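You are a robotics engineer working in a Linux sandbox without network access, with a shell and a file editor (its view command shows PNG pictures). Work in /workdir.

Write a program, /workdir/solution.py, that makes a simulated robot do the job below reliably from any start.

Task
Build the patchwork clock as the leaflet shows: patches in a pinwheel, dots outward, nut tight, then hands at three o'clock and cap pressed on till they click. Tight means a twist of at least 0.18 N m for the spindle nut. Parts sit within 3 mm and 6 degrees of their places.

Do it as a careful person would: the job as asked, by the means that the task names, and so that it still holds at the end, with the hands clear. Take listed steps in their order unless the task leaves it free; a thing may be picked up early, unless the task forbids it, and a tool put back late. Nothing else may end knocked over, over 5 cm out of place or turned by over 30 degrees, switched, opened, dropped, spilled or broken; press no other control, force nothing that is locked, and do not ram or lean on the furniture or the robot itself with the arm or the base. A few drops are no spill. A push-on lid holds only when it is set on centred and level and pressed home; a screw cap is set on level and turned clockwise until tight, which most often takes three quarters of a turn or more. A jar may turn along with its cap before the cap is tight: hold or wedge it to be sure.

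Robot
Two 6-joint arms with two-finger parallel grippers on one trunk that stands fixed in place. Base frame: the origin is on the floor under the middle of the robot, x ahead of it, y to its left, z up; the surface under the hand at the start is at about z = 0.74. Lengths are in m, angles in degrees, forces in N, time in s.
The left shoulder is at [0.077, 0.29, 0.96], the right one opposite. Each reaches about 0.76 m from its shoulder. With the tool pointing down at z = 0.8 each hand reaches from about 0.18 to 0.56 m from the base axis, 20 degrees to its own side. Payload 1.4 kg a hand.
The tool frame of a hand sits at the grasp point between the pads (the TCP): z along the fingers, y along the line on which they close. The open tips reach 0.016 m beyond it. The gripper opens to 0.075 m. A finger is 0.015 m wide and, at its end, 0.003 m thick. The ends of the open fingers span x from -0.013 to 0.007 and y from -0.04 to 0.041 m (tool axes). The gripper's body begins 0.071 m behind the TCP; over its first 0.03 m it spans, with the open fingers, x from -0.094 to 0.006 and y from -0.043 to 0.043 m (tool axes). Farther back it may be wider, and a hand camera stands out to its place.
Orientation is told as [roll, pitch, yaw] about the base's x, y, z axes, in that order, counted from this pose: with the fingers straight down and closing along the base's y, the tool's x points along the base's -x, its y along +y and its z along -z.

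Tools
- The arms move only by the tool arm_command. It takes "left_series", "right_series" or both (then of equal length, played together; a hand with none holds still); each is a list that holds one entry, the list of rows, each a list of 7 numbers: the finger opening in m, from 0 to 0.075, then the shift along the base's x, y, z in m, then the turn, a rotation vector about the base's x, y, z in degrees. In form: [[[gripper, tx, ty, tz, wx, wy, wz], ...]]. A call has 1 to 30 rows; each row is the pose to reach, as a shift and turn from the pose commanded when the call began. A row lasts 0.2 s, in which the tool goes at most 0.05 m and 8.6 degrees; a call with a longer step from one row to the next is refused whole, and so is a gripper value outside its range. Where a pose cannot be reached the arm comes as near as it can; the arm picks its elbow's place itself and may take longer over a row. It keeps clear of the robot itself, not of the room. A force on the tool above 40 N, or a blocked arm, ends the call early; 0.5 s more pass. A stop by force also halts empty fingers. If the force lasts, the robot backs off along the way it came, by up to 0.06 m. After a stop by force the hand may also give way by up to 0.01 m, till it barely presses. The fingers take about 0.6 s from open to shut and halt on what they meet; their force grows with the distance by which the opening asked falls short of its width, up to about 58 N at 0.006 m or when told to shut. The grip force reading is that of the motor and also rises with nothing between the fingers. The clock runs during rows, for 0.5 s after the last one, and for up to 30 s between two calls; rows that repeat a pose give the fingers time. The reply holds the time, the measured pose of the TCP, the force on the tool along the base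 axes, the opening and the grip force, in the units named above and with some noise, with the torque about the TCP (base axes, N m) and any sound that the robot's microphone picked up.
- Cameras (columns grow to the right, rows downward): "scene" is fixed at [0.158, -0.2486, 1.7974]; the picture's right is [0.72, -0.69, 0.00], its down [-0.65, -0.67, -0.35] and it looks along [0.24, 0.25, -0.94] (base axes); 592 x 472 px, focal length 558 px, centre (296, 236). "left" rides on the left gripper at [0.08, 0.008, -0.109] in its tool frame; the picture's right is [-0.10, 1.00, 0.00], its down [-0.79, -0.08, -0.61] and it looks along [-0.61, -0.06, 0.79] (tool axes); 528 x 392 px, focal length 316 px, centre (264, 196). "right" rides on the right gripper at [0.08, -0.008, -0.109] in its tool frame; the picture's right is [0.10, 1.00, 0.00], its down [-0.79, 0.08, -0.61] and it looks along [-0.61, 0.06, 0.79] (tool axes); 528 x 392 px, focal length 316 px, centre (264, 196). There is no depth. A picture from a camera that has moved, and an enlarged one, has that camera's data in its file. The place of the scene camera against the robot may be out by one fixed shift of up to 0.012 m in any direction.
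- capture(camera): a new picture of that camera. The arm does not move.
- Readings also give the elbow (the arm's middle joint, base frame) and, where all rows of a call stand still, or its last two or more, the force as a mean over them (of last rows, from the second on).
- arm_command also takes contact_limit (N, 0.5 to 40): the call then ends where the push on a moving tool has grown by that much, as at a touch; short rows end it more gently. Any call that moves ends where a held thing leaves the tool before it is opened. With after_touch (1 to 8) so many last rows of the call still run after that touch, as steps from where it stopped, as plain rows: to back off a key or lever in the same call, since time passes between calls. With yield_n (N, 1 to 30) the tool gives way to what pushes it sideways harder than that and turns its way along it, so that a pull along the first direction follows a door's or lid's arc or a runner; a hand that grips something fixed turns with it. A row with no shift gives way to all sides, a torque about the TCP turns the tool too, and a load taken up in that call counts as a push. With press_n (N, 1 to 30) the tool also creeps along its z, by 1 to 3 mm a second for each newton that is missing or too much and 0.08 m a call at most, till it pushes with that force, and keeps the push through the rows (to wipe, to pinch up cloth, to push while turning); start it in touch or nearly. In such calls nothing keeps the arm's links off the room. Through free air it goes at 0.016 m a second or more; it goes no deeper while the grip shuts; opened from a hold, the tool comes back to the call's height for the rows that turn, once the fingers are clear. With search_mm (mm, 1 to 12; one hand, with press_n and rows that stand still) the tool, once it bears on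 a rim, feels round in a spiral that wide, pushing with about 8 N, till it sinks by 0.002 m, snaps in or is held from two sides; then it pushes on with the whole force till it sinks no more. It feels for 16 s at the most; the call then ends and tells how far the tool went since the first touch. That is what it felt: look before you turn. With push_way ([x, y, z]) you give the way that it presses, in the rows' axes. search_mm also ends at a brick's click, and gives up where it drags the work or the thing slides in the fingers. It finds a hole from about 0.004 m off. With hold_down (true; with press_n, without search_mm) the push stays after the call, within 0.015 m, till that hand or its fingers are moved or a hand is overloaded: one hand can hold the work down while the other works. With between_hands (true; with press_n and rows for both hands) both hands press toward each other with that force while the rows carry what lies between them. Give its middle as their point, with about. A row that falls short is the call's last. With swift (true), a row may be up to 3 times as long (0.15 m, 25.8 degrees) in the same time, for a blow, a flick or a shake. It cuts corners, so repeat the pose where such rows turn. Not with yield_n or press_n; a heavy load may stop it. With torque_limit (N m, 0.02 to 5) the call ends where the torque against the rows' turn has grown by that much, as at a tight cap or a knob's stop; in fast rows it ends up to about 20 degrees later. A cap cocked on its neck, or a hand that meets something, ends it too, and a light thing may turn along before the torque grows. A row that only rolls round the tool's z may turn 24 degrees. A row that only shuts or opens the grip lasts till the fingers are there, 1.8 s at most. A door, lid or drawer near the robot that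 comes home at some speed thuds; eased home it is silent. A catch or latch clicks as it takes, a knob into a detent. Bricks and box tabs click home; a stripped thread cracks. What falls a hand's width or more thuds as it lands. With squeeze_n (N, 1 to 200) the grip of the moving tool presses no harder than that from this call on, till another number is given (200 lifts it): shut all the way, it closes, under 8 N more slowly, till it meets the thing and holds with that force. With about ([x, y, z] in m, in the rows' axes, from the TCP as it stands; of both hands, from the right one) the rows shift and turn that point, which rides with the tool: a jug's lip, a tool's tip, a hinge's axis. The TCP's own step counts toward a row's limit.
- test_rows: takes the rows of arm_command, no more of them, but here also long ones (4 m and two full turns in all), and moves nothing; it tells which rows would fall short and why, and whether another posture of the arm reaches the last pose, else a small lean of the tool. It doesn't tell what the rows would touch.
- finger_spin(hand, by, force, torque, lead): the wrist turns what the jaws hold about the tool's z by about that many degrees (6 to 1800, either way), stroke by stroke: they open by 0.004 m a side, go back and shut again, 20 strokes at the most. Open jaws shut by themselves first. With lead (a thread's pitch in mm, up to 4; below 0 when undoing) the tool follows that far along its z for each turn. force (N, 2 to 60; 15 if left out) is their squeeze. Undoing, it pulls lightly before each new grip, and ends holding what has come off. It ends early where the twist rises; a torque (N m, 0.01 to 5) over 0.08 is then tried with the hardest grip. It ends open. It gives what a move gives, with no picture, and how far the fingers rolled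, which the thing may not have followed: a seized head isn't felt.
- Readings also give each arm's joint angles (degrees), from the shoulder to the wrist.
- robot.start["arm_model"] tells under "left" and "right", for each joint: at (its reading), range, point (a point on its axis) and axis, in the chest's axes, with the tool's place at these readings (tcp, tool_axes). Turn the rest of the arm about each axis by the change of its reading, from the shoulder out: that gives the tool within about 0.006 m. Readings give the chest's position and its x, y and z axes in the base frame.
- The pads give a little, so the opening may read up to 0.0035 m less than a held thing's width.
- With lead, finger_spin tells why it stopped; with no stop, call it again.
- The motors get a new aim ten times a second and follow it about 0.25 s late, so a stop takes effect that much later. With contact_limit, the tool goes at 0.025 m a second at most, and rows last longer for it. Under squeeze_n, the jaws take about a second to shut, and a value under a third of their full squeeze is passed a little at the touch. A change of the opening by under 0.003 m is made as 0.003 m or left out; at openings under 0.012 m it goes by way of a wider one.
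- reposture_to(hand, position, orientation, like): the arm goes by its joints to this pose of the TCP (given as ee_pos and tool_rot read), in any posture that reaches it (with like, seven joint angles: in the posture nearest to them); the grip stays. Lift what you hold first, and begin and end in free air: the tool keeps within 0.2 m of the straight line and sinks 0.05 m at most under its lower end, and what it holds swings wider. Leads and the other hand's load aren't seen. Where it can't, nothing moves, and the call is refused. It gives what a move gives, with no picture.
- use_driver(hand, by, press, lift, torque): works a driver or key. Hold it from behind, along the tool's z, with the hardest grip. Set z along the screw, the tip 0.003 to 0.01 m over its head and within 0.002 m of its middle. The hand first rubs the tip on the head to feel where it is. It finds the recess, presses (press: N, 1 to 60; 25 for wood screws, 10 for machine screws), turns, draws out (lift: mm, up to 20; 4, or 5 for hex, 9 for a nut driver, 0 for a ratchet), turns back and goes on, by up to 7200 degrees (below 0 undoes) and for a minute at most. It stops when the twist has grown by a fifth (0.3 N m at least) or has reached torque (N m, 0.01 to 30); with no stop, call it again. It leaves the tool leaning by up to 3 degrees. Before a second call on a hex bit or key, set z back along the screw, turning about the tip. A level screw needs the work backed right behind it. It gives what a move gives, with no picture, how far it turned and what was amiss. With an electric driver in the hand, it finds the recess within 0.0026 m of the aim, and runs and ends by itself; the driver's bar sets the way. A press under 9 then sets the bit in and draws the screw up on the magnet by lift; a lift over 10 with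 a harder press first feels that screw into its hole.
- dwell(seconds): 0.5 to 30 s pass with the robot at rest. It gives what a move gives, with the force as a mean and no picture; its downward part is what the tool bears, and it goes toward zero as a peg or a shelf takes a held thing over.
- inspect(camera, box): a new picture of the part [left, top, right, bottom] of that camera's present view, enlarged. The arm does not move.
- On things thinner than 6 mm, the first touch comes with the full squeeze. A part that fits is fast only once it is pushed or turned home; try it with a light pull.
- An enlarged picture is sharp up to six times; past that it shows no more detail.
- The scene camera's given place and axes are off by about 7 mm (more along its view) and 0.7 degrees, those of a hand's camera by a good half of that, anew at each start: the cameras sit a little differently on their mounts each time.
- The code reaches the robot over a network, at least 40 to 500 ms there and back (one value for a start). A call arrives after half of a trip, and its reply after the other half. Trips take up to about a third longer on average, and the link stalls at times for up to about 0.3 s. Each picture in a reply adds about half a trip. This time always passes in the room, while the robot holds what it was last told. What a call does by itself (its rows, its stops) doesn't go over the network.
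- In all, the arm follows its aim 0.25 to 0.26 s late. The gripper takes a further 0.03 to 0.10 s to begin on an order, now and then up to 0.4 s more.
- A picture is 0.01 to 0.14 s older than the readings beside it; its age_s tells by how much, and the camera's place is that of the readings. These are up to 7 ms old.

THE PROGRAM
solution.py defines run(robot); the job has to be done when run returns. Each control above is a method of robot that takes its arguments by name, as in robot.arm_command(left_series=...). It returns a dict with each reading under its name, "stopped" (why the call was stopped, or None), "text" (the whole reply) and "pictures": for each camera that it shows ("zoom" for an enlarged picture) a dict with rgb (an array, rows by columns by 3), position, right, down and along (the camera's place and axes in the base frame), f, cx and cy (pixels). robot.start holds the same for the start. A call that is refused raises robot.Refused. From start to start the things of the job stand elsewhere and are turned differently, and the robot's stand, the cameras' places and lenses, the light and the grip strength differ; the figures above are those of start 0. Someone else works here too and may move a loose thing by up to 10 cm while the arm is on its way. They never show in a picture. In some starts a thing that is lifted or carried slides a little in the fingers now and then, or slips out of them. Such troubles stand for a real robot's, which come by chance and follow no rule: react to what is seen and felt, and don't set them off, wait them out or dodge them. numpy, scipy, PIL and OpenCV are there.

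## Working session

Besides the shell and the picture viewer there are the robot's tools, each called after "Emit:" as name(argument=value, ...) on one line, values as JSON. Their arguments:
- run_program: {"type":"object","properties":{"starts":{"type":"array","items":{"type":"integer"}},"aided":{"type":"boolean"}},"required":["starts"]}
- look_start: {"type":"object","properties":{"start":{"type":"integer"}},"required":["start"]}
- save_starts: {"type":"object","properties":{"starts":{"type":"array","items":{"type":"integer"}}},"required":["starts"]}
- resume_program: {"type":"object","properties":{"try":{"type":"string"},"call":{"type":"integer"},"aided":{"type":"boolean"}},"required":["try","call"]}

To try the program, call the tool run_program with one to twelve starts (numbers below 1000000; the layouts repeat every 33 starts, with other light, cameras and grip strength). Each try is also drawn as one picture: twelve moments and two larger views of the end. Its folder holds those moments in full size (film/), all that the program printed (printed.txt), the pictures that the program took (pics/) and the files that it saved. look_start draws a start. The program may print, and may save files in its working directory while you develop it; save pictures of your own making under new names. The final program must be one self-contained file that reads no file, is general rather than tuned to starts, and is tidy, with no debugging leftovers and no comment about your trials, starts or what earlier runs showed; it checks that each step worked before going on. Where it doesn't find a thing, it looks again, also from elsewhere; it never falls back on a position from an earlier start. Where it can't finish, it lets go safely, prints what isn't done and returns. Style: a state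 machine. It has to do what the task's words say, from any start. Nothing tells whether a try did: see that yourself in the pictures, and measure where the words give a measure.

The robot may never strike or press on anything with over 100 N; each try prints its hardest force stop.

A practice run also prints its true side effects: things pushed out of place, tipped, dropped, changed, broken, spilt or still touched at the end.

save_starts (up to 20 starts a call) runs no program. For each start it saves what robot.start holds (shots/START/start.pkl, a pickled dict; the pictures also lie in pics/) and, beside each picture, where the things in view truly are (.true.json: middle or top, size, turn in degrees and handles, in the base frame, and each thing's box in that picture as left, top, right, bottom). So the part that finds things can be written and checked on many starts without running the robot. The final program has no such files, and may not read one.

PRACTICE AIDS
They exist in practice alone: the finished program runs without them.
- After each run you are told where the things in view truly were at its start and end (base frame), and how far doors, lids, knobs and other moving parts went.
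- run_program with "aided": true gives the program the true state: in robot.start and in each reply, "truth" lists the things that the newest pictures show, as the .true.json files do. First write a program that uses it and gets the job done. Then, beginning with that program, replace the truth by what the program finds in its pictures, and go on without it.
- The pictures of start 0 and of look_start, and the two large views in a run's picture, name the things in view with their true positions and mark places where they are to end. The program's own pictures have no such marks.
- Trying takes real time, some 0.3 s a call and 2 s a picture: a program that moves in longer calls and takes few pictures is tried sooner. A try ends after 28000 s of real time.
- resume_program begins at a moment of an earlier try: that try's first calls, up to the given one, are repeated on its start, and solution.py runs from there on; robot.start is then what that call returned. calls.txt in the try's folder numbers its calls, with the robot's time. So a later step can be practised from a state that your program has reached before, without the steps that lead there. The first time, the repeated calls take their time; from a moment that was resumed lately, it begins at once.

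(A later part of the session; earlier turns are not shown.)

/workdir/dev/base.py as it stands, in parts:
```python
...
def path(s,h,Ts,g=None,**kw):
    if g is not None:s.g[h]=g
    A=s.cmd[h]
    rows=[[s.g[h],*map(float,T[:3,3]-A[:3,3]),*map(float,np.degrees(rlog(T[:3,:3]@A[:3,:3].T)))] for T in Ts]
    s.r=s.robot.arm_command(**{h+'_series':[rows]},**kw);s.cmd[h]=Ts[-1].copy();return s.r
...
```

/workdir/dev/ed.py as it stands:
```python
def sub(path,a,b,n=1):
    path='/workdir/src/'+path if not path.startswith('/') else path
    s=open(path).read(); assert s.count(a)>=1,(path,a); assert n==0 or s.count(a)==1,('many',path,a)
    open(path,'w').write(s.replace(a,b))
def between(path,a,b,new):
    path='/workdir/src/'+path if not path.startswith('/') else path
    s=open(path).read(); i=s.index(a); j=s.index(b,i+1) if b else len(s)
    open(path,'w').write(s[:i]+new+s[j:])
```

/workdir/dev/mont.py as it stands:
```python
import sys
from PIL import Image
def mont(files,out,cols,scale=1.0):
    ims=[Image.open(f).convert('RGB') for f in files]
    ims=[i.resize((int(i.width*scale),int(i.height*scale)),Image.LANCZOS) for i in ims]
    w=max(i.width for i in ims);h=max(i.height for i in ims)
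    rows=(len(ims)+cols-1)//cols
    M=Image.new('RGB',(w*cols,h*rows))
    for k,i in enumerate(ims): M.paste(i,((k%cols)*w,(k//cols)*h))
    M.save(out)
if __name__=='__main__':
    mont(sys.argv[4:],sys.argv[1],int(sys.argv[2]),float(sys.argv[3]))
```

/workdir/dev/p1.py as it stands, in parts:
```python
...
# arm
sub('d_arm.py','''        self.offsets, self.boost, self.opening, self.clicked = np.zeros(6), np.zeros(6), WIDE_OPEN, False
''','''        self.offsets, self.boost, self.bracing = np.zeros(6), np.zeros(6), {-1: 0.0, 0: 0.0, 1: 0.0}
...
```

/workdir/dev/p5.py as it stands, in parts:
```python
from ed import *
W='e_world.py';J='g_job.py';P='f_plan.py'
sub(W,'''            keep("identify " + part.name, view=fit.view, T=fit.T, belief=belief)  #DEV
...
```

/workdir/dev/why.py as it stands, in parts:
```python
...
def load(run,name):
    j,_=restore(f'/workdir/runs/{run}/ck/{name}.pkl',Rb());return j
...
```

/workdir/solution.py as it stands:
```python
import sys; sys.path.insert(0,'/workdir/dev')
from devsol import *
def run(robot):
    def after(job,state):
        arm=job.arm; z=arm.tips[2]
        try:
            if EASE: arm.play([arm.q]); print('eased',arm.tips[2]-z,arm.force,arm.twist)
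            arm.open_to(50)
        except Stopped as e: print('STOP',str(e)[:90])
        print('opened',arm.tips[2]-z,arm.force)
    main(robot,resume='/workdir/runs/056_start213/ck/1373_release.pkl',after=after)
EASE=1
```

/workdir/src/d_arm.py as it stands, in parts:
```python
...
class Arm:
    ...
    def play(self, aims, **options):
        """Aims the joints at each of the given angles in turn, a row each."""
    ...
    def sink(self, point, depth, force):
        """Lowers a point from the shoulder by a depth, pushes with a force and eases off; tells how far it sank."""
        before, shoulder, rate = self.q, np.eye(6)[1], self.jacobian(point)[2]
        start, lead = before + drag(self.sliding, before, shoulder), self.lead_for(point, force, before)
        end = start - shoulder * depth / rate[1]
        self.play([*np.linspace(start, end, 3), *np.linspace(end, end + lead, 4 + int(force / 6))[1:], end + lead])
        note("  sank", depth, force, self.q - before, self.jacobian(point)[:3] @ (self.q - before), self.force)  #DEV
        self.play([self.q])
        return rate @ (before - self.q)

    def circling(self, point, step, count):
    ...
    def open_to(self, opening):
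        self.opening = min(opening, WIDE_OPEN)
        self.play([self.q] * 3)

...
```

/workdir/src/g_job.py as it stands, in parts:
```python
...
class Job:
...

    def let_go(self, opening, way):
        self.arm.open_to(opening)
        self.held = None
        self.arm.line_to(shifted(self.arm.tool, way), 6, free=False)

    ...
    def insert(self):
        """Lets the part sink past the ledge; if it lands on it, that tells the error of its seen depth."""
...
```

Emit:
resume_program(try="056_start213", call=1373)

```text
start 213: the program ran to its end; ended at 1538 s after 2 calls; force stops 0; side effects: clock teal is still touched; picture: runs/070_start213/film.png
truly, at the start (base frame, m): clock board middle [0.493, 0.007, 0.782], turned -85.0 degrees; clock patch middle [0.444, 0.158, 0.758], turned -52.0 degrees; clock patch middle [0.455, 0.303, 0.758], turned 113.0 degrees; clock patch middle [0.636, 0.162, 0.752], turned -169.0 degrees; hour strip middle [0.475, -0.146, 0.753], turned 163.0 degrees; hour strip middle [0.637, -0.127, 0.753], turned -103.0 degrees; hour strip middle [0.595, -0.253, 0.753], turned -93.0 degrees; hour strip middle [0.565, -0.326, 0.753], turned -13.0 degrees; centre square middle [0.525, -0.121, 0.755], turned 55.0 degrees; spindle nut middle [0.504, -0.254, 0.75], turned -116.0 degrees; hour hand middle [0.435, -0.149, 0.757], turned -93.0 degrees; minute hand middle [0.429, -0.266, 0.757], turned 177.0 degrees; spindle cap middle [0.508, -0.32, 0.752], turned -11.0 degrees; patch board middle [0.515, 0.215, 0.743], turned -90.0 degrees; clock parts board middle [0.526, -0.221, 0.746], turned -93.0 degrees
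truly, at the end (base frame, m): clock board middle [0.493, 0.007, 0.782], turned -85.0 degrees; clock patch middle [0.518, 0.049, 0.776], turned -85.0 degrees; clock patch middle [0.525, -0.032, 0.776], turned -175.0 degrees; clock patch middle [0.444, -0.039, 0.776], turned 95.0 degrees; clock patch middle [0.437, 0.043, 0.776], turned 5.0 degrees; hour strip middle [0.441, 0.002, 0.771], turned 95.0 degrees; hour strip middle [0.477, 0.046, 0.771], turned 5.0 degrees; hour strip middle [0.521, 0.009, 0.771], turned -85.0 degrees; hour strip middle [0.485, -0.035, 0.771], turned -175.0 degrees; centre square middle [0.481, 0.006, 0.779], turned 95.0 degrees; spindle nut middle [0.481, 0.005, 0.792], turned -91.0 degrees; hour hand middle [0.435, -0.149, 0.757], turned -93.0 degrees; minute hand middle [0.429, -0.266, 0.757], turned 177.0 degrees; spindle cap middle [0.508, -0.32, 0.752], turned -11.0 degrees; patch board middle [0.515, 0.215, 0.743], turned -90.0 degrees; clock parts board middle [0.526, -0.221, 0.746], turned -93.0 degrees
truly, parts that move: pink mailer left inner wall turns from 90 (shut) to 0 (open) degrees: 0 at the start, 0 to 0 on the way, 0 at the end
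opened -1.588712304594651 [ 5.4 -4.3  1.9]
```

```bash
cd /workdir && sed -i 's/^EASE=0/EASE=1/' solution.py
```

```text
(no output)
```

Emit:
resume_program(try="056_start213", call=1373)

```text
start 213: the program ran to its end; ended at 1539 s after 3 calls; force stops 0; side effects: none; picture: runs/071_start213/film.png
truly, at the start (base frame, m): clock board middle [0.493, 0.007, 0.782], turned -85.0 degrees; clock patch middle [0.444, 0.158, 0.758], turned -52.0 degrees; clock patch middle [0.455, 0.303, 0.758], turned 113.0 degrees; clock patch middle [0.636, 0.162, 0.752], turned -169.0 degrees; hour strip middle [0.475, -0.146, 0.753], turned 163.0 degrees; hour strip middle [0.637, -0.127, 0.753], turned -103.0 degrees; hour strip middle [0.595, -0.253, 0.753], turned -93.0 degrees; hour strip middle [0.565, -0.326, 0.753], turned -13.0 degrees; centre square middle [0.525, -0.121, 0.755], turned 55.0 degrees; spindle nut middle [0.504, -0.254, 0.75], turned -116.0 degrees; hour hand middle [0.435, -0.149, 0.757], turned -93.0 degrees; minute hand middle [0.429, -0.266, 0.757], turned 177.0 degrees; spindle cap middle [0.508, -0.32, 0.752], turned -11.0 degrees; patch board middle [0.515, 0.215, 0.743], turned -90.0 degrees; clock parts board middle [0.526, -0.221, 0.746], turned -93.0 degrees
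truly, at the end (base frame, m): clock board middle [0.493, 0.007, 0.782], turned -85.0 degrees; clock patch middle [0.518, 0.049, 0.776], turned -85.0 degrees; clock patch middle [0.525, -0.032, 0.776], turned -175.0 degrees; clock patch middle [0.444, -0.039, 0.776], turned 95.0 degrees; clock patch middle [0.437, 0.043, 0.776], turned 5.0 degrees; hour strip middle [0.441, 0.002, 0.771], turned 95.0 degrees; hour strip middle [0.477, 0.046, 0.771], turned 5.0 degrees; hour strip middle [0.521, 0.009, 0.771], turned -85.0 degrees; hour strip middle [0.485, -0.035, 0.771], turned -175.0 degrees; centre square middle [0.481, 0.006, 0.779], turned 95.0 degrees; spindle nut middle [0.481, 0.005, 0.792], turned -91.0 degrees; hour hand middle [0.435, -0.149, 0.757], turned -93.0 degrees; minute hand middle [0.429, -0.266, 0.757], turned 177.0 degrees; spindle cap middle [0.508, -0.32, 0.752], turned -11.0 degrees; patch board middle [0.515, 0.215, 0.743], turned -90.0 degrees; clock parts board middle [0.526, -0.221, 0.746], turned -93.0 degrees
eased 2.9656154761127027 [ 1.7 -1.5  3.3] 0.06
opened 3.187066701249023 [-0.6 -1.  -0.1]
```

```bash
cd /workdir && python3 - <<'E'
import sys; sys.path.insert(0,'/workdir/dev')
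from ed import sub
sub('g_job.py','''    def let_go(self, opening, way):
        self.arm.open_to(opening)
''','''    def let_go(self, opening, way):
        self.arm.ease_off()
        self.arm.open_to(opening)
''')
sub('d_arm.py','''        self.play([self.q])
        return rate @ (before - self.q)
''','''        self.ease_off()
        return rate @ (before - self.q)

    def ease_off(self):
        """Ends any push, so that the fingers do not lurch when they open."""
        self.play([self.q])
''')
E
cp dev/sol_069.py solution.py
P=runs/069_start324/pics; for n in $(ls $P | grep json | sort -n | awk -F_ '$1>=1148&&$1<=1240' ); do python3 - <<E
import json
j=json.load(open('$P/$n')); print('$n'[:4],[round(x*1000) for x in j['position']],end=' | ')
E
done; python3 dev/mont.py dev/m1.png 4 0.6 $(ls $P/115[0-9]_zoom.png | head -3) $P/1171_zoom.png $P/1179_zoom.png $P/1189_zoom.png $P/1197_right.png $P/1221_right.png $P/1228_zoom.png $P/1240_zoom.png $P/1286_zoom.png $P/1326_zoom.png; sed -n 131,235p src/f_plan.py
```

```text
1148 [503, 158, 929] | 1151 [406, -75, 827] | 1153 [413, -92, 831] | 1155 [414, -93, 829] | 1157 [412, -90, 819] | 1159 [414, -94, 833] | 1161 [414, -92, 827] | 1163 [415, -96, 816] | 1165 [416, -100, 815] | 1167 [416, -101, 812] | 1169 [416, -101, 812] | 1171 [416, -101, 812] | 1173 [416, -101, 811] | 1175 [416, -101, 811] | 1177 [415, -101, 812] | 1179 [416, -101, 811] | 1181 [416, -101, 811] | 1183 [416, -101, 811] | 1185 [416, -101, 811] | 1187 [416, -101, 812] | 1189 [418, -100, 811] | 1197 [309, -252, 987] | 1198 [309, -252, 987] | 1199 [309, -252, 987] | 1200 [309, -252, 987] | 1201 [309, -252, 987] | 1202 [309, -252, 987] | 1203 [309, -252, 987] | 1207 [378, -50, 978] | 1208 [378, -50, 978] | 1209 [378, -50, 978] | 1210 [378, -50, 978] | 1211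 [378, -50, 978] | 1212 [378, -50, 978] | 1213 [378, -50, 978] | 1214 [378, -50, 978] | 1215 [378, -50, 978] | 1216 [378, -50, 978] | 1217 [378, -50, 978] | 1218 [378, -50, 978] | 1221 [474, -110, 974] | 1222 [474, -110, 974] | 1228 [404, -80, 830] | 1230 [415, -93, 833] | 1232 [414, -93, 812] | 1234 [415, -95, 827] | 1236 [413, -93, 815] | 1238 [415, -93, 824] | 1240 [415, -96, 823] |             rise = way_out(rolled)
            cost = (roll / fair_roll) ** 2 + lift ** 3 / 20 + (angle(rolled[:3, 2], -Z) / 50) ** 2
            cost += strain(arm, rolled, True)
            if cost < cheapest(found).cost and strain(arm, shifted(rolled, rise)) < math.inf:
                crowding, opening = self.room(rolled, width + 9 * abs(roll) * DEG, rise)
                found.append(Choice(cost + crowding, arm, inv(T) @ rolled, opening))
        return cheapest(found)

    def seating(self, arm, grasp):
        """The best seat for the part when it is held so; the choice's pose is the seat."""
        width, found = width_across(self.part, grasp), []
        for seat in self.bench.free_seats(self.part):
            tool = self.bench.clock @ seat @ grasp
            cost = strain(arm, self.bench.clock @ self.part.above(seat) @ grasp)
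            if cost < math.inf:
                found.append((max(cost, strain(arm, tool, True)), seat, tool))
        best = Choice()
        for cost, seat, tool in sorted(found, key=lambda entry: entry[0]):
            if cost + 0.05 < best.cost:
                crowding, opening = self.room(tool, width, 30 * Z)
                best = cheapest([best, Choice(cost + crowding, arm, seat, opening)])
        return best

    @cached_property
    def seatable(self):
        """Each arm and grasp with which the part could be seated, with its cost."""
        found, known = [], {}
        for arm, (cost, grasp) in itertools.product(self.arms, self.grasps()):
            key = (arm.name, round(grasp[2, 0], 3)) if self.part.symmetry < 360 else len(known)
            if key not in known:
                known[key] = self.seating(arm, grasp).cost
            found.append((cost + known[key], arm, grasp))
        return sorted((entry for entry in found if entry[0] < math.inf), key=lambda entry: entry[0])

    def direct(self, T, limit=math.inf):
        """The best way to take the part from a pose straight to its seat."""
        best = Choice()
        for cost, arm, grasp in self.seatable:
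            if cost + 0.1 < min(best.cost, limit):
                choice = self.taking(arm, T, grasp)
                best = cheapest([best, replace(choice, cost=choice.cost + cost + self.shunned(arm, grasp))])
        return best

    def shunned(self, arm, grasp):
        return sum(1.5 for name, failed in self.part.failed_grasps
                   if name == arm.name and norm(step_between(failed, grasp)[3:]) < 20)

    @cached_property
    def free_places(self):
        """Level places with room round them, those that are easiest for both arms first."""
        cells = np.array(list(itertools.product(range(280, 500, 20), range(-200, 320, 20), [TABLE])), float)
        things = self.points[self.points[:, 2] > TABLE + 6.5]
        gaps = cKDTree(things[:, :2]).query(cells[:, :2])[0] - norm(self.part.shape.corners[:, :2], axis=1).max()
        levels = np.array([self.bench.level(cells, margin) for margin in (-28, 28)])
        cells[:, 2] = levels[0]
        costs = np.hypot(cells[:, 0] - 60, np.abs(cells[:, 1]) + 300) / 40 + 6 * np.exp(-gaps / 20)
        places = []
        for i in np.argsort(costs):
            if gaps[i] > 10 and levels[0, i] == levels[1, i] and not self.bench.over_clock(cells[i]):
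                if len(places) < 3 and all(norm(cells[i] - place) > 65 for place in places):
                    places.append(cells[i])
        return places

    @cached_property
    def stages(self):
        """Poses on the table from which the part could go straight to its seat, with the cost of that."""
        poses = [pose(rz(yaw), place - self.part.foot * Z) for place in self.free_places
                 for yaw in range(0, self.part.symmetry or 1, 30)]
        found = [(self.direct(T).cost, T) for T in poses]
        return sorted(((cost, T @ pose(rz(yaw))) for cost, T in found if cost < math.inf
                       for yaw in range(0, 360, self.part.symmetry or 30)), key=lambda entry: entry[0])

    def staging(self, arm, grasp):
        """The best place to set the part down when it is held so; the choice's pose is the part's."""
        best, lowest = Choice(), apply(grasp, gripper_corners(width_across(self.part, grasp) + 10))[:, 2].min()
        for cost, T in self.stages:
            fall = max(0, TABLE + 1 - T[2, 3] - lowest)
            tool = shifted(T @ grasp, fall * Z)
            cost += strain(arm, tool) if fall < 6 else math.inf
            if cost + 0.1 < best.cost and strain(arm, shifted(tool, way_out(tool))) < math.inf:
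                crowding, opening = self.room(tool, width_across(self.part, grasp), way_out(tool))
                best = cheapest([best, Choice(cost + crowding, arm, T, opening)])
        return best

    def righting(self, arm, grasp):
        """The best way to let go of the part so that it falls toward upright; the choice's pose is the part's."""
        part, width, leans = self.part, width_across(self.part, grasp), []
        load, gripper = apply(inv(grasp), part.shape.corners), gripper_corners(width + 12)
        for pitch, roll in itertools.product(range(-64, 65, 8), range(-56, 57, 8)):
            R = rx(roll) @ ry(-pitch) @ DOWN
            height = max(-(load @ R[2]).min(), 1 - (gripper @ R[2]).min())
            tilt = tilt_of(part.upright(pose(R) @ inv(grasp)))
            falling = apply(inv(grasp), part.body) if part.shape.bladed and tilt < 70 else load
            leans.append((tilt / 8 + (height + (falling @ R[2]).min()) / 3 + abs(pitch) / 100, R, height))
        best = Choice()
        for cost, R, height in sorted(leans, key=lambda entry: entry[0])[:80]:
            for place, yaw in itertools.product(self.free_places, range(0, 360, 30)) if cost + 0.5 < best.cost else ():
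                tool = pose(rz(yaw) @ R, place + height * Z - rz(yaw) @ R @ load.mean(0) * (1, 1, 0))
                effort = strain(arm, tool) + strain(arm, shifted(tool, way_out(tool)))
                if cost + effort < best.cost:
                    crowding, opening = self.room(tool, width, way_out(tool))
                    best = cheapest([best, Choice(cost + effort + crowding, arm, tool @ inv(grasp), opening)])
        return best

    def tamping(self, seat):
```

View /workdir/dev/m1.png

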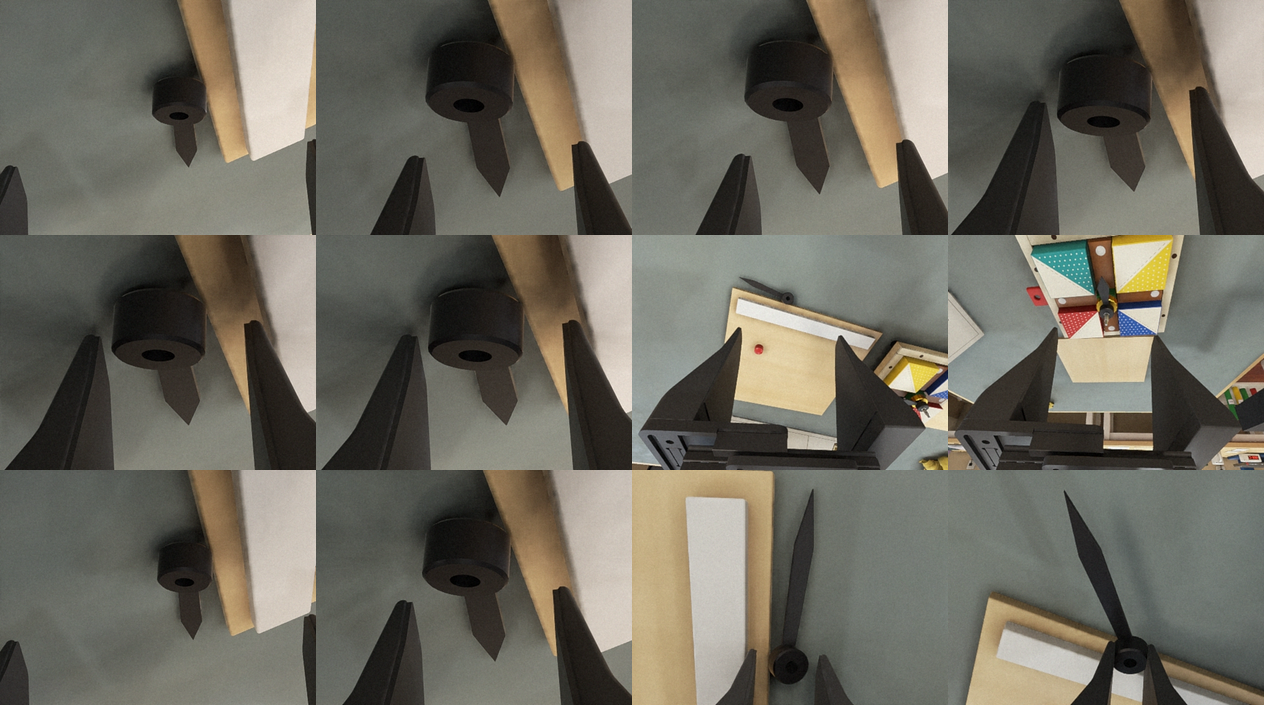

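```bash
cd /workdir && cmp solution.py dev/sol_069.py && echo same && wc -l solution.py src/* && ls
```

```text
same
   2572 solution.py
      0 src/__pycache__
    159 src/a_geometry.py
    250 src/b_shapes.py
    421 src/c_vision.py
    326 src/d_arm.py
    377 src/e_world.py
    342 src/f_plan.py
    757 src/g_job.py
     81 src/trace_dev.py
   5285 totalwc: src/__pycache__: Is a directory
```

```bash
cd /workdir && cat dev/build.py && mkdir -p /tmp/chk && tar xzf src_ctx13b.tgz -C /tmp/chk && diff -r /tmp/chk/src src | head -80
```

```text
import re,sys
out=[]
for n in 'a_geometry b_shapes c_vision d_arm e_world f_plan g_job'.split():
    out.append('\n'.join(l for l in open(f'/workdir/src/{n}.py').read().split('\n') if not l.rstrip().endswith('#DEV')).strip('\n'))
s='\n\n\n'.join(out)+'\n'
open(sys.argv[1] if len(sys.argv)>1 else '/workdir/solution.py','w').write(s)
compile(s,'s','exec')
for i,l in enumerate(s.split('\n')):
    if len(l)>120: print('long',i+1,l)
print(len(s.split('\n')),'lines')
Binary files /tmp/chk/src/__pycache__/g_job.cpython-313.pyc and src/__pycache__/g_job.cpython-313.pyc differ
diff -r /tmp/chk/src/d_arm.py src/d_arm.py
186c186
<         self.play([self.q])
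---
>         self.ease_off()
187a188,191
> 
>     def ease_off(self):
>         """Ends any push, so that the fingers do not lurch when they open."""
>         self.play([self.q])
diff -r /tmp/chk/src/g_job.py src/g_job.py
124a125
>         self.arm.ease_off()
```

```bash
cd /workdir && cat src/g_job.py
```

```text
from f_plan import *  #DEV


# ---------------------------------------------------------------- the job

ASTRAY, ASKEW, TRUE = range(3)
SQUEEZE = 50
MOST_ATTEMPTS = 24
MOST_TROUBLES = 50
MOST_STROKES = 45
STIFF_TWIST = 0.12
TIGHT_READING = 0.42  # N m; the reading holds up to 0.2 N m of the wrist's own friction
# Views are told by the camera's distance and the tool's swing, roll and pitch.
SEARCH_VIEWS = [(240, 0, 0, 0), (240, 0, 0, -20), (240, 55, 0, 0), (240, -55, 0, 0), (240, 0, 0, 40)]
REVIEW_VIEWS = [(240, 0, 0, -15), (240, 70, 0, -5), (240, -70, 0, -5)]
CALIBRATION_VIEWS = [(330, 0, 0, 0), (280, 55, 8, 10), (290, 80, -12, -5), (270, 5, 0, 25),
                     (280, -55, -8, 10), (290, -80, 12, -5)]


class Job:
    """A state machine: each state is a method that does one step and returns the next state."""

    def __init__(self, robot):
        self.robot, self.bench = robot, Bench()
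        self.arms = [Arm(robot, "left"), Arm(robot, "right")]
        self.arm = self.arms[0]     # the arm at work; the other one is parked
        self.part = None            # the part whose turn it is
        self.choice = None          # what the planner chose for the present step
        self.sighted = None         # the part's pose as the working arm sees it
        self.held = None            # the part's pose in the tool's frame while it is gripped
        self.depth_error = 0.0      # how much farther from the camera it is than it seems
        self.ledge = None           # the height over its seat that it is about to pass
        self.clock = None           # the clock's pose as the working arm saw it last
        self.review_due = False     # whether the seated parts have to be checked before the next one is taken
        self.misses = self.troubles = self.strokes = 0

    def run(self, state):
        while state:
            checkpoint(self, state)  #DEV
            try:
                state = state()
            except (Trouble, self.robot.Refused) as trouble:
                note("TROUBLE", trouble)  #DEV
                print(f"While in state '{state.__name__}': {trouble}")
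                self.troubles += 1
                state = self.recover if self.troubles < MOST_TROUBLES + 5 else self.report

    # Moving about

    def use(self, arm):
        """Parks the other arm if it was at work."""
        if self.arm is not arm:
            self.travel(self.arm.rest)
        self.arm = arm

    def arm_for(self, place):
        return self.arm if self.arm.side * place[1] > -40 else self.arms[int(place[1] < 0)]

    def rising(self, q):
        """Joint angles from q upward until the gripper and its load clear everything on the table."""
        arm, path = self.arm, [q]
        corners = gripper_corners(arm.width)
        if self.held is not None:
            corners = np.r_[corners, apply(self.held, self.part.shape.corners)]
        for _ in range(20):
            tool = arm.tool_at(path[-1])
            points = apply(tool, corners)
            apart = 0 if self.bench.clock is None else norm((points - self.bench.clock[:3, 3])[:, :2], axis=1)
            lack = (np.interp(apart, (130, 200), (TABLE + 112, TABLE + 65)) - points[:, 2]).max()
            if lack < 2:
                break
            rise = min(lack, 20)
            q = arm.joints_for(shifted(tool, rise * Z))
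            if q is None:
                q = path[-1] + np.eye(6)[1] * rise / jacobian(arm.side, path[-1], tool[:3, 3])[2, 1]
            path.append(q)
        return path

    def rise(self):
        path = self.rising(self.arm.q)[1:]
        if path:
            self.arm.glide(path)

    def travel(self, goal):
        if goal is None:
            raise Trouble("a pose is out of reach")
        up, down = self.rising(self.arm.q), self.rising(goal)
        across = [self.rising(q)[-1] for q in self.arm.spaced(up[-1], down[-1:], 34, 6)]
        self.arm.glide(up[1:] + across + down[-2::-1], 38)
        self.arm.synchronise()

    def steer(self, measure, tolerance, tries=14):
        """Corrects the arm until measure() gives a point and an error within the tolerance."""
        tolerance = np.array(tolerance, float)
        for ease in np.linspace(-0.6, 3.3, tries).clip(1):
            point, error = measure()
            note("  steer", error)  #DEV
            if (np.abs(error) < ease * tolerance).all():
                return
            self.arm.correct(point, error, tolerance)
        raise Trouble(f"the {self.arm.name} arm does not get to where it should")

    def tip_error(self, goal):
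        """The point between the fingertips, and its step to where it is at a pose of the tool."""
        return self.arm.tips, step_between(self.arm.tool @ pose(p=TIPS), goal @ pose(p=TIPS))

    def steer_on_clock(self, goal, tolerance):
        """Takes the tool by sight to a pose in the clock's frame."""
        def measure():
            self.see_clock()
            return self.tip_error(self.clock @ goal)

        self.steer(measure, tolerance)

    def look_at(self, arm, target, *how):
        q = viewpoint(arm, np.array(target, float), *how)
        if q is not None:
            self.use(arm)
            if self.held is None:
                arm.opening = WIDE_OPEN
            self.travel(q)
        return q is not None

    def let_go(self, opening, way):
        self.arm.ease_off()
        self.arm.open_to(opening)
        self.held = None
        self.arm.line_to(shifted(self.arm.tool, way), 6, free=False)

    # Seeing at close range

    def see_held(self, slack=1.0):
        """Checks that the part is still in the fingers, and notes how it sits there."""
        arm, part = self.arm, self.part
        if arm.width < width_across(part, inv(self.held)) - 7:
            raise Trouble(f"the {part.name} is not in the fingers")
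        part.last_seen = arm.tool[:3, 3]
        fit = self.bench.close_look(arm, part, arm.tool @ self.held, slack + 0.5)
        pivot = pose(p=apply(self.held, part.hub))
        enough = 0.7 if angle(self.held[:3, 2], (arm.mount @ fit.T)[:3, 2]) > 6 else 0.45
        for swing in (20, -20, 40, -40, 60, -60, 80, -80):
            if fit.score < enough:
                T = arm.tool @ pivot @ pose(ry(swing)) @ inv(pivot) @ self.held
                fit = better(fit, followed(fit.view, part.shape, T, 8, (6, 10)))
        note("  held", fit.score, fit.share_seen, step_between(self.held, arm.mount @ fit.T), "w", arm.width)  #DEV
        if fit.score < 0.35:
            raise Trouble(f"the {part.name} does not sit in the fingers as it should")
        held = part.turned_like(arm.mount @ fit.T, self.held)
        if part.shape.bladed and not fit.shows_blade:
            note("  blade unseen")  #DEV
            held = held @ pose(rz(yaw_of(inv(held) @ self.held)))
        sight, slip = arm.mount[:3, :3] @ unit(fit.T[:3, 3]), apply(held, part.hub) - apply(self.held, part.hub)
        believable = math.inf if slack > 1 else 0.15 + 2 * norm(np.cross(sight, slip))
        self.held = shifted(held, sight * (np.clip(slip @ sight, -believable, believable) - slip @ sight))

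    def see_clock(self):
        """Notes the clock's pose as the working arm's camera sees it now."""
        view = self.arm.look()
        if self.held is not None:
            view.gripper = view.gripper + self.part.shape.hulls(inv(self.arm.mount) @ self.held)
        fit = self.bench.track_clock(view)
        if not fit:
            self.bench.clock_lost = True
            raise Trouble("the clock is not where it was")
        self.clock = fit.in_room

    def see_seated(self, part, seat):
        """Looks at a seat; gives the part's fit there and how well it sits."""
        fit, into_clock = self.bench.close_look(self.arm, part, self.clock @ seat, 4), inv(self.clock)
        keep("seated " + part.name, view=fit.view, T=fit.T, clock=self.clock, seat=seat)  #DEV
        T = part.turned_like(into_clock @ fit.in_room, seat)
        seen = max(fit.score, fit.body_score) > 0.4 and not fit.lacks_print
        there = seen and part.sits(T, seat, apply(into_clock, self.arm.camera[:3, 3]))
        # The nut drags the square round a little, so until then the square has to be the truer.
        most_turn = 2.5 if part.kind == "square" and not self.strokes else 5
        true = fit.score > 0.4 and abs(yaw_of(inv(seat) @ T)) < most_turn
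        note("RESULT", part.name, there and true, fit.score, fit.share_seen, step_between(seat, T))  #DEV
        return fit, (TRUE if true else ASKEW) if there else ASTRAY

    def locked(self, part):
        """Whether a part cannot be set right any more: it has clicked on, lies under the nut or gives no more."""
        return part.fastenings > (0 if part.kind in SNAPPING else 2) or part.kind == "square" and self.strokes > 0

    def see_nut(self):
        """The height of the nut on the spindle."""
        part = self.part
        T = self.clock @ pose(p=Z * np.clip(part.T[2, 3] - self.clock[2, 3], 19, 27))
        fit = self.bench.close_look(self.arm, part, T, 6)
        if fit.score < 0.35:
            raise Trouble("the nut is not on the spindle")
        seen, eye = apply(inv(self.clock), np.array([fit.in_room[:3, 3], self.arm.camera[:3, 3]]))
        sight = seen - eye
        height = seen[2] - sight[2] * (seen[:2] @ sight[:2]) / (sight[:2] @ sight[:2])
        note("  nut", fit.score, seen, height, tilt_of(inv(self.clock) @ fit.in_room), "clock", self.clock[:3, 3], yaw_of(self.clock))  #DEV
        part.lies_at(self.clock @ pose(p=height * Z))
        return height

    def unconfirmed(self, seats):
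        """Looks at the clock from several sides; gives those of some parts that have to be seated anew."""
        grades = {part: ASKEW if part.fastenings > 2 or part.kind == "square" and self.strokes else ASTRAY
                  for part in seats}
        for arm, how in itertools.product(sorted(self.arms, key=lambda arm: arm is not self.arm), REVIEW_VIEWS):
            doubtful = [part for part in seats if grades[part] < TRUE]
            if doubtful and self.look_at(arm, self.bench.clock[:3, 3] + 20 * Z, *how):
                self.see_clock()
                grades.update({part: max(grades[part], self.see_seated(part, seats[part])[1]) for part in doubtful})
        for part in seats:
            part.askew = grades[part] == ASKEW and self.locked(part)
        return [part for part in seats if grades[part] < TRUE and not part.askew]

    def seek_clock(self, arm):
        places = [] if self.bench.clock is None else [self.bench.clock[:2, 3]]
        places += itertools.product((450, 570, 330), (50, 200, -100))
        for swing, place in itertools.product((0, 40), places):
            if self.look_at(arm, (*place, CLOCK_FLOOR), 350, swing) and self.bench.find_clock(arm.look()):
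                return
        raise Trouble("the clock is nowhere to be seen")

    def as_mapped(self, T):
        """A pose that is seen on the clock, freed of the arm's own error."""
        return self.bench.clock @ inv(self.clock) @ T

    def seat_error(self):
        """The step of the held part's foot to its seat, in the clock's frame."""
        foot = pose(p=Z * self.part.foot)
        here = inv(self.clock) @ shifted(self.arm.tool @ self.held, self.depth_error * self.sight())
        return step_between(here @ foot, self.part.turned_like(self.choice.T, here) @ foot)

    def foot(self):
        return apply(self.arm.tool @ self.held, Z * self.part.foot)

    def finger_gap(self):
        """How far the fingertips are above the square and the patches."""
        return apply(inv(self.clock) @ self.arm.tool, gripper_corners(self.arm.width))[:, 2].min() - FACE_TOP

    def sight(self):
        return unit(self.foot() - self.arm.camera[:3, 3])

    # States: getting to know the bench

    def begin(self):
        for arm in self.arms:
            arm.synchronise()
            arm.glide([arm.rest])
        return self.calibrate

    def calibrate(self):
        """Learns each camera's mount from its fingers, and the joints' offsets from views of the clock."""
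        bench, sightings = self.bench, []
        for arm in self.arms:
            self.seek_clock(arm)
            nominal, tips = inv(arm.mount), []
            for how in CALIBRATION_VIEWS:
                if self.look_at(arm, bench.clock[:3, 3], *how):
                    view = arm.look()
                    clock = bench.find_clock(view)
                    if clock:
                        bench.note_tab(clock)
                        sightings.append((arm, arm.q, clock.T))
                    view.blockers = []
                    fingers = Fit(view, fingers_shape(arm.width), nominal, 8, (6, 0.2))
                    if fingers.score > 0.6:
                        tips.append(fingers.T[:3, 3])
                        arm.mount = inv(pose(nominal[:3, :3], np.median(tips, axis=0)))
            note("mount", len(tips), np.median(tips, axis=0) - nominal[:3, 3], np.std(tips, axis=0))  #DEV
        misfit = fit_offsets(self.arms, sightings)
        quarters = bench.tab_votes.argmax()
        arm, q, T = sightings[-1]
        bench.clock = levelled(arm.tool_at(q) @ arm.mount @ T) @ pose(rz(90 * quarters))
        bench.tab_votes = np.roll(bench.tab_votes, -quarters)
        note("calibrated", len(sightings), misfit, bench.tab_votes, bench.clock[:3, 3], yaw_of(bench.clock))  #DEV
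        if misfit > 14 + 3 * self.troubles or bench.tab_votes[0] < bench.tab_votes[1:].max() + 1:
            raise Trouble("the views of the clock do not agree")
        return self.survey

    def survey(self):
        """Maps the boards and the parts on either side of the clock."""
        bench = self.bench
        for arm, ahead in itertools.product(reversed(self.arms), (70, -120, -20)):
            if self.look_at(arm, bench.clock[:3, 3] + (ahead, 230 * arm.side, -20), 340):
                bench.note_boards(arm.look())
        bench.map_boards()
        for (arm, board), ahead in itertools.product(zip(self.arms, bench.slabs), (-20, -125, 60)):
            if self.look_at(arm, board.T[:3, 3] + ahead * X, 320):
                bench.scan(arm)
        dump_world(self)  #DEV
        return self.choose

    # States: taking a part

    def choose(self):
        """Takes up the leaflet's next step."""
        last, part = self.part, self.bench.next_part()
        self.part = part
        if part is None:
            return self.review
        self.review_due |= last is not None and last.kind != part.kind and part.kind in ("patch", "nut", "hand")
        part.attempts += 1
        note("PART", part.name, part.attempts)  #DEV
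        if part.attempts > MOST_ATTEMPTS or self.troubles > MOST_TROUBLES:
            return self.finish
        return self.find if part.T is None else self.verify

    def find(self):
        """Searches the table for the part, beginning where it was last known to be."""
        part, bench = self.part, self.bench
        last = part.last_seen
        if last is None:
            last = bench.slabs[{"patch": 0, "hand": 2}.get(part.kind, 1)].T[:3, 3]
< truncated lines 310-458 >
...rt sits in the fingers whether it can go to its seat."""
        planner, grasp = Planner(self.bench, self.arms, self.part), inv(self.held)
        seating, detour = planner.seating(self.arm, grasp), RELAY_COST * (1 + self.part.relays)
        seating.cost += planner.unfitness(grasp)
        tell_choice(self, "seating", seating, None)  #DEV
        if seating.cost > (planner.seatable[0][0] if planner.seatable else 0) + detour:
            self.choice = planner.staging(self.arm, grasp)
            tell_choice(self, "staging", self.choice, None)  #DEV
            if self.choice.arm is None:
                self.choice = planner.righting(self.arm, grasp)
                tell_choice(self, "righting", self.choice, None)  #DEV
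            if self.choice.cost + detour < seating.cost:
                return self.set_down
        if seating.cost == math.inf:
            raise Trouble(f"there is nowhere to put the {self.part.name}")
        self.choice = seating
        return self.bring

    def set_down(self):
        """Sets the part on the table, to be taken again in a better way."""
        arm, part, place = self.arm, self.part, self.choice.T
        tool = place @ inv(self.held)
        tool[2, 3] += max(0, TABLE + 0.5 - apply(tool, gripper_corners(arm.width))[:, 2].min())
        rise = way_out(tool)
        self.travel(arm.joints_for(shifted(tool, rise)))
        if arm.empty:
            raise Trouble(f"the {part.name} is not in the fingers")
        part.last_seen = tool[:3, 3]
        arm.line_to(shifted(tool, 10 * Z), 8, free=False)
        arm.line_to(shifted(tool, -7 * Z), 3, free=False)
        landed = arm.tool @ self.held
        note("set down", step_between(place, landed), arm.force)  #DEV
        self.let_go(self.choice.opening, rise)
        if tilt_of(place) < 1:
            part.lies_at(pose(rz(yaw_of(landed)), (*landed[:2, 3], place[2, 3])))
        part.relays += 1
        return self.choose

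    # States: putting it in its place

    def bring(self):
        """Carries the part to a pose over its seat, clear of the spindle."""
        hover = self.bench.clock @ self.part.above(self.choice.T) @ inv(self.held)
        self.travel(self.arm.joints_for(hover))
        self.see_held(4)
        self.see_clock()
        change = step_between(hover, self.bench.clock @ self.part.above(self.choice.T) @ inv(self.held))
        if norm(change[:3]) > 15 or norm(change[3:]) > 7:
            raise Trouble(f"the clock has moved, or the {self.part.name} has slid in the fingers")
        self.see_held(1.2)
        return self.align

    def align(self):
        """Steers the part by sight to just above the next ledge that it has to pass."""
        arm, part, seat = self.arm, self.part, self.choice.T
        hover, eased, caught, before = 1.5, 0.0, 0, math.inf
        hunch = rz(137 * self.misses) @ X * 0.5 * math.sqrt(max(self.misses - 2, 0))
        for _ in range(40):
            error = self.seat_error()
            self.ledge, play = part.next_ledge(-error[2])
            gap, drift = -error[2] - self.ledge, arm.sinking(self.foot()) @ self.clock[:3, :3] * (1, 1, 0)

            def way_to(gap):
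                lead = drift * min(gap + play - 0.3, hover + 1.5)
                return error[:3] + (part.above(seat, self.ledge + gap) - seat)[:3, 3] - lead + hunch

            aside, far = norm(way_to(gap)), max(gap - hover - 1.5, 0)
            note("  seat", error, "ledge", self.ledge, "gap", gap, "aside", aside, "F", arm.force)  #DEV
            if norm(error[3:5]) > 9:
                raise Trouble(f"the {part.name} has turned in the fingers")
            if gap < -PASSED:
                return self.lower
            allowed = 0.25 + play / 3 + eased + 0.15 * far
            aligned = aside < allowed and np.abs(error[3:]).max() < 1.1 + allowed
            if aligned and not far or part.kind == "nut" and -error[2] < part.ledges[-1][0] - 0.7:
                return self.insert
            eased += 0.04 * (not far)
            caught, before = (caught + 1) * (abs(aside - before) < 0.1 * aside), aside
            if caught > 1 and not far:
                hover = min(max(hover, gap) + 0.6, 3.5)
            error[:3] = way_to(max(0.3 * gap if aligned else gap + 1.2 * (caught > 0 and far > 0), hover))
            slack, tilt = 0.6 * allowed, 0.7 if gap > 6 else 1.2
            arm.correct(self.foot(), (error.reshape(2, 3) @ self.clock[:3, :3].T).ravel(),
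                        np.array([slack, slack, 0.9 + far / 6, tilt, tilt, 0.8]), gap > 0.5 and caught < 2)
            if caught or gap < 0.5:
                self.see_held()
            self.see_clock()
        raise Trouble(f"the {part.name} does not come into line with its seat")

    def insert(self):
        """Lets the part sink past the ledge; if it lands on it, that tells the error of its seen depth."""
        part, gap = self.part, -self.seat_error()[2] - self.ledge
        if self.arm.sink(self.foot(), max(gap, 1), 2) < gap + PASSED + 0.7:
            self.arm.sink(self.foot(), 0, 5 if part.on_spindle else 3)
        self.see_held()
        self.see_clock()
        gap = -self.seat_error()[2] - self.ledge
        note("  insert", self.seat_error(), "gap", gap, "depth", self.depth_error, "sight", self.sight() @ self.bench.clock[:3, :3])  #DEV
        if part.kind == "nut" and self.ledge + gap < part.ledges[-1][0] + (1 if self.misses else -0.6):
            return self.screw
        on_bevel = not part.on_spindle and -PASSED < self.ledge + gap - part.ledges[-1][0] < 0.3
        if gap > -PASSED or on_bevel:
            self.misses += 1
            self.depth_error -= 0.7 * np.clip(gap, -2, 2) / self.sight()[2] * part.on_spindle
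            if self.misses > 9:
                raise Trouble(f"the {part.name} does not go in")
        return self.wiggle if on_bevel else self.align

    def wiggle(self):
        """Works in a tenon that has caught on the edge of its pocket."""
        way = self.clock[:3, :2] @ self.seat_error()[:2]
        self.arm.rub([way, *way + at_height(circle(0.7, 8), 0), way], self.foot(), 3)
        self.arm.sink(self.foot(), 0, 3)
        self.see_held()
        self.see_clock()
        note("  wiggle", way, self.seat_error())  #DEV
        return self.align

    def lower(self):
        """Slides the part down its pocket or its step of the spindle, turning it true."""
        part, before, clock = self.part, math.inf, self.clock
        low_enough = 3.5 if part.kind in FASTENED else 0.8
        for _ in range(8):
            error = self.seat_error()
            note("  lower", error)  #DEV
            height, turn_needed = -error[2], error[5]
            dragging = norm(step_between(clock, self.clock)) > 7
            stuck = self.arm.clicked and part.shape.bladed or part.fastenings or dragging
            if stuck or (height < low_enough or height > before - 0.4) and abs(turn_needed) < 1.2:
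                break
            self.arm.correct(self.foot(), np.r_[-self.clock[:3, 2] * max(height - 4, 0), 0, 0, turn_needed],
                             np.array([0.3, 0.3, 0.5, 1, 1, 0.8]), False)
            self.arm.sink(self.foot(), 1, 4)
            self.see_held()
            self.see_clock()
            before = height
        return {"nut": self.screw, "hand": self.click, "cap": self.click}.get(part.kind, self.release)

    def tamp(self):
        """Rocks and rubs a strip that has tipped up between the patches home, with the shut fingers."""
        arm, part, touch = self.choice.arm, self.part, self.choice.T
        part.fastenings += 1
        if arm is None:
            return self.choose
        self.use(arm)
        arm.opening = self.choice.opening
        self.travel(arm.joints_for(self.bench.clock @ shifted(touch, HOVER * Z)))
        self.steer_on_clock(shifted(touch, HOVER * Z), (3, 3, 4, 3, 3, 4))
        self.steer_on_clock(shifted(touch, -8 * arm.sinking(arm.tips) @ self.clock[:3, :3]), (1.5, 1.5, 2, 3, 3, 4))
        arm.sink(arm.tips, 8, 4)
        seat = self.clock @ min(part.seats, key=lambda seat: norm((seat - touch)[:3, 3]))
        note("  tamped", apply(inv(seat), apply(arm.tool, (6.5, 0, 15.8))))  #DEV
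        oval = (apply(seat, at_height(circle(1, 12) * TAMPING_OVAL, 0)) - arm.tips) * (1, 1, 0)
        arm.rub([*np.linspace(0, oval[-1], 6), *oval, *oval, oval.mean(0)], arm.tips, 4)
        self.rise()
        return self.choose

    def screw(self):
        """Turns the nut by one stroke of the wrist, or until it grows stiff."""
        arm, hub = self.arm, apply(self.arm.tool @ self.held, self.part.hub)
        self.strokes += 1
        note("  finger gap", self.finger_gap())  #DEV
        if self.finger_gap() < 2.5:
            return self.regrip
        try:
            arm.bear_along(arm.circling(hub, 6, 40) or [arm.q], hub, 4, torque_limit=STIFF_TWIST)
        except Stopped:
            note("stroke stopped", self.strokes, arm.q, arm.torque)  #DEV
            return self.tighten
        note("stroke", self.strokes, arm.q, "lag", arm.aim - arm.q, arm.force, arm.torque, "w", arm.width, "dp", apply(arm.tool @ self.held, self.part.hub) - hub)  #DEV
        return self.regrip

    def regrip(self):
        """Lets go of the nut, turns the wrist back and takes hold again by sight."""
        part = self.part
        if self.held is not None:
            part.lies_at(self.arm.tool @ self.held)
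            self.let_go(50, 10 * Z)
        if self.strokes > MOST_STROKES:
            return self.finish
        self.choice = min((longest_stroke(arm, part, part.T[:3, 3]) for arm in self.arms),
                          key=lambda choice: choice.cost + 4 * (choice.arm is not self.arm))
        arm, grasp = self.choice.arm, self.choice.T
        if arm is None:
            raise Trouble("the nut is out of reach")
        self.use(arm)
        arm.opening = self.choice.opening
        self.travel(arm.joints_for(shifted(grasp, part.T[:3, 3] + STROKE_HOVER * Z)))
        self.see_clock()
        height = self.see_nut()
        goal = pose(rz(-yaw_of(self.clock)), height * Z) @ grasp
        arm.line_to(self.clock @ goal, 6, free=False)
        self.steer_on_clock(goal, (1.2, 1.2, 0.9, 2.5, 2.5, 6))
        self.held, self.choice.T = inv(arm.tool) @ self.clock @ pose(p=height * Z), part.seats[0]
        self.held[1, 3] = self.depth_error = 0.0
        part.lose()
        arm.grip(SQUEEZE)
        return self.screw

    def tighten(self):
        """Turns the nut on in small steps, bearing down so that the clock stays put, until the twist is enough."""
        arm, hub = self.arm, apply(self.arm.tool @ self.held, self.part.hub)
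        twists = []
        for q in arm.circling(hub, 2, 30):
            arm.bear_along([q], hub, 11)
            twists.append(arm.twist)
            if self.finger_gap() < 0.3:
                break
            note("  tighten", arm.q[5], arm.twist, "lag", arm.aim - arm.q, arm.force, "w", arm.width, "gap", self.finger_gap())  #DEV
            if arm.twist > TIGHT_READING + 0.08 or np.greater(twists, TIGHT_READING).sum() > 2:
                self.part.fastenings += 1
                return self.release
            if len(twists) > 9 and max(twists[-4:]) < 2 * STIFF_TWIST:
                return self.screw
        return self.regrip

    def click(self):
        """Presses harder and harder until the part is heard to snap on."""
        for force in (10, 18, 25, 31):
            if not self.arm.clicked:
                self.arm.sink(self.foot(), 1, force)
                note("  click", force, self.arm.clicked, self.seat_error())  #DEV
        return self.release

    def release(self):
        """Lets go, and checks from above that the part sits in its place."""
        arm, part = self.arm, self.part
        part.fastenings += arm.clicked and part.kind in SNAPPING
        left_at = inv(self.clock) @ arm.tool @ self.held
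        self.let_go(self.choice.opening, 20 * Z)
        self.rise()
        arm.open_to(WIDE_OPEN)
        self.see_clock()
        fit, grade = self.see_seated(part, self.choice.T)
        if grade == TRUE and (part.fastenings or part.kind not in FASTENED):
            part.seat = self.choice.T
            return self.choose
        fit = max(fit, self.bench.close_look(arm, part, self.clock @ left_at, 4), key=by_score)
        if max(fit.score, fit.body_score) > 0.45 or part.fastenings:
            part.lies_at(self.as_mapped(fit.in_room), 1.0 if part.fastenings else fit.score + 0.25)
        return self.choose

    # States: troubles and the end

    def recover(self):
        """Brings the arm clear after a step has failed, and picks up the work again."""
        arm, part, bench = self.arm, self.part, self.bench
        if not bench.slabs:
            return self.calibrate if self.troubles < 8 else self.finish
        if self.held is not None and arm.empty:
            self.held = None
            arm.open_to(self.choice.opening)
        if self.held is not None and bench.threaded(part, arm.tool @ self.held):
            return self.release
        self.rise()
        if bench.clock_lost:
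            self.seek_clock(arm)
        if self.held is None:
            if part is not None and part.seat is None:
                part.lose()
            self.review_due = True
            return self.choose
        part.attempts += 1
        try:
            self.see_held(8)
            if part.attempts % 4 and self.troubles < MOST_TROUBLES:
                return self.carry
        except Trouble:
            self.held = part.clamped(shifted(self.held, TIPS - apply(self.held, part.hub)), self.held[1, :3])
        self.choice = Planner(bench, self.arms, part).righting(arm, inv(self.held))
        return self.set_down if self.choice.arm else self.finish

    def review(self):
        """Checks every seated part once more; those that are out of place are seated anew."""
        bench = self.bench
        astray = self.unconfirmed({part: part.seat for part in bench.parts if part.seat is not None})
        for part in astray:
            part.lies_at(bench.clock @ part.seat)
        self.review_due = False
        return self.choose if self.part else self.finish

    def finish(self):
        """Parks the arm, after laying on the table anything that it still holds."""
        arm = self.arm
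        self.travel(arm.rest)
        if self.held is not None:
            points = np.r_[gripper_corners(arm.width), apply(self.held, self.part.shape.corners)]
            height = apply(arm.tool, points)[:, 2].min() - TABLE
            arm.line_to(shifted(arm.tool, -height * Z), 8, free=False)
            self.let_go(WIDE_OPEN, height * Z)
        return self.report

    def report(self):
        undone = [part.name for part in self.bench.parts if part.seat is None or part.askew]
        print("Not done: " + ", ".join(undone) + "." if undone else "The clock is built.")


def run(robot):
    job = Job(robot)
    job.run(job.begin)
```

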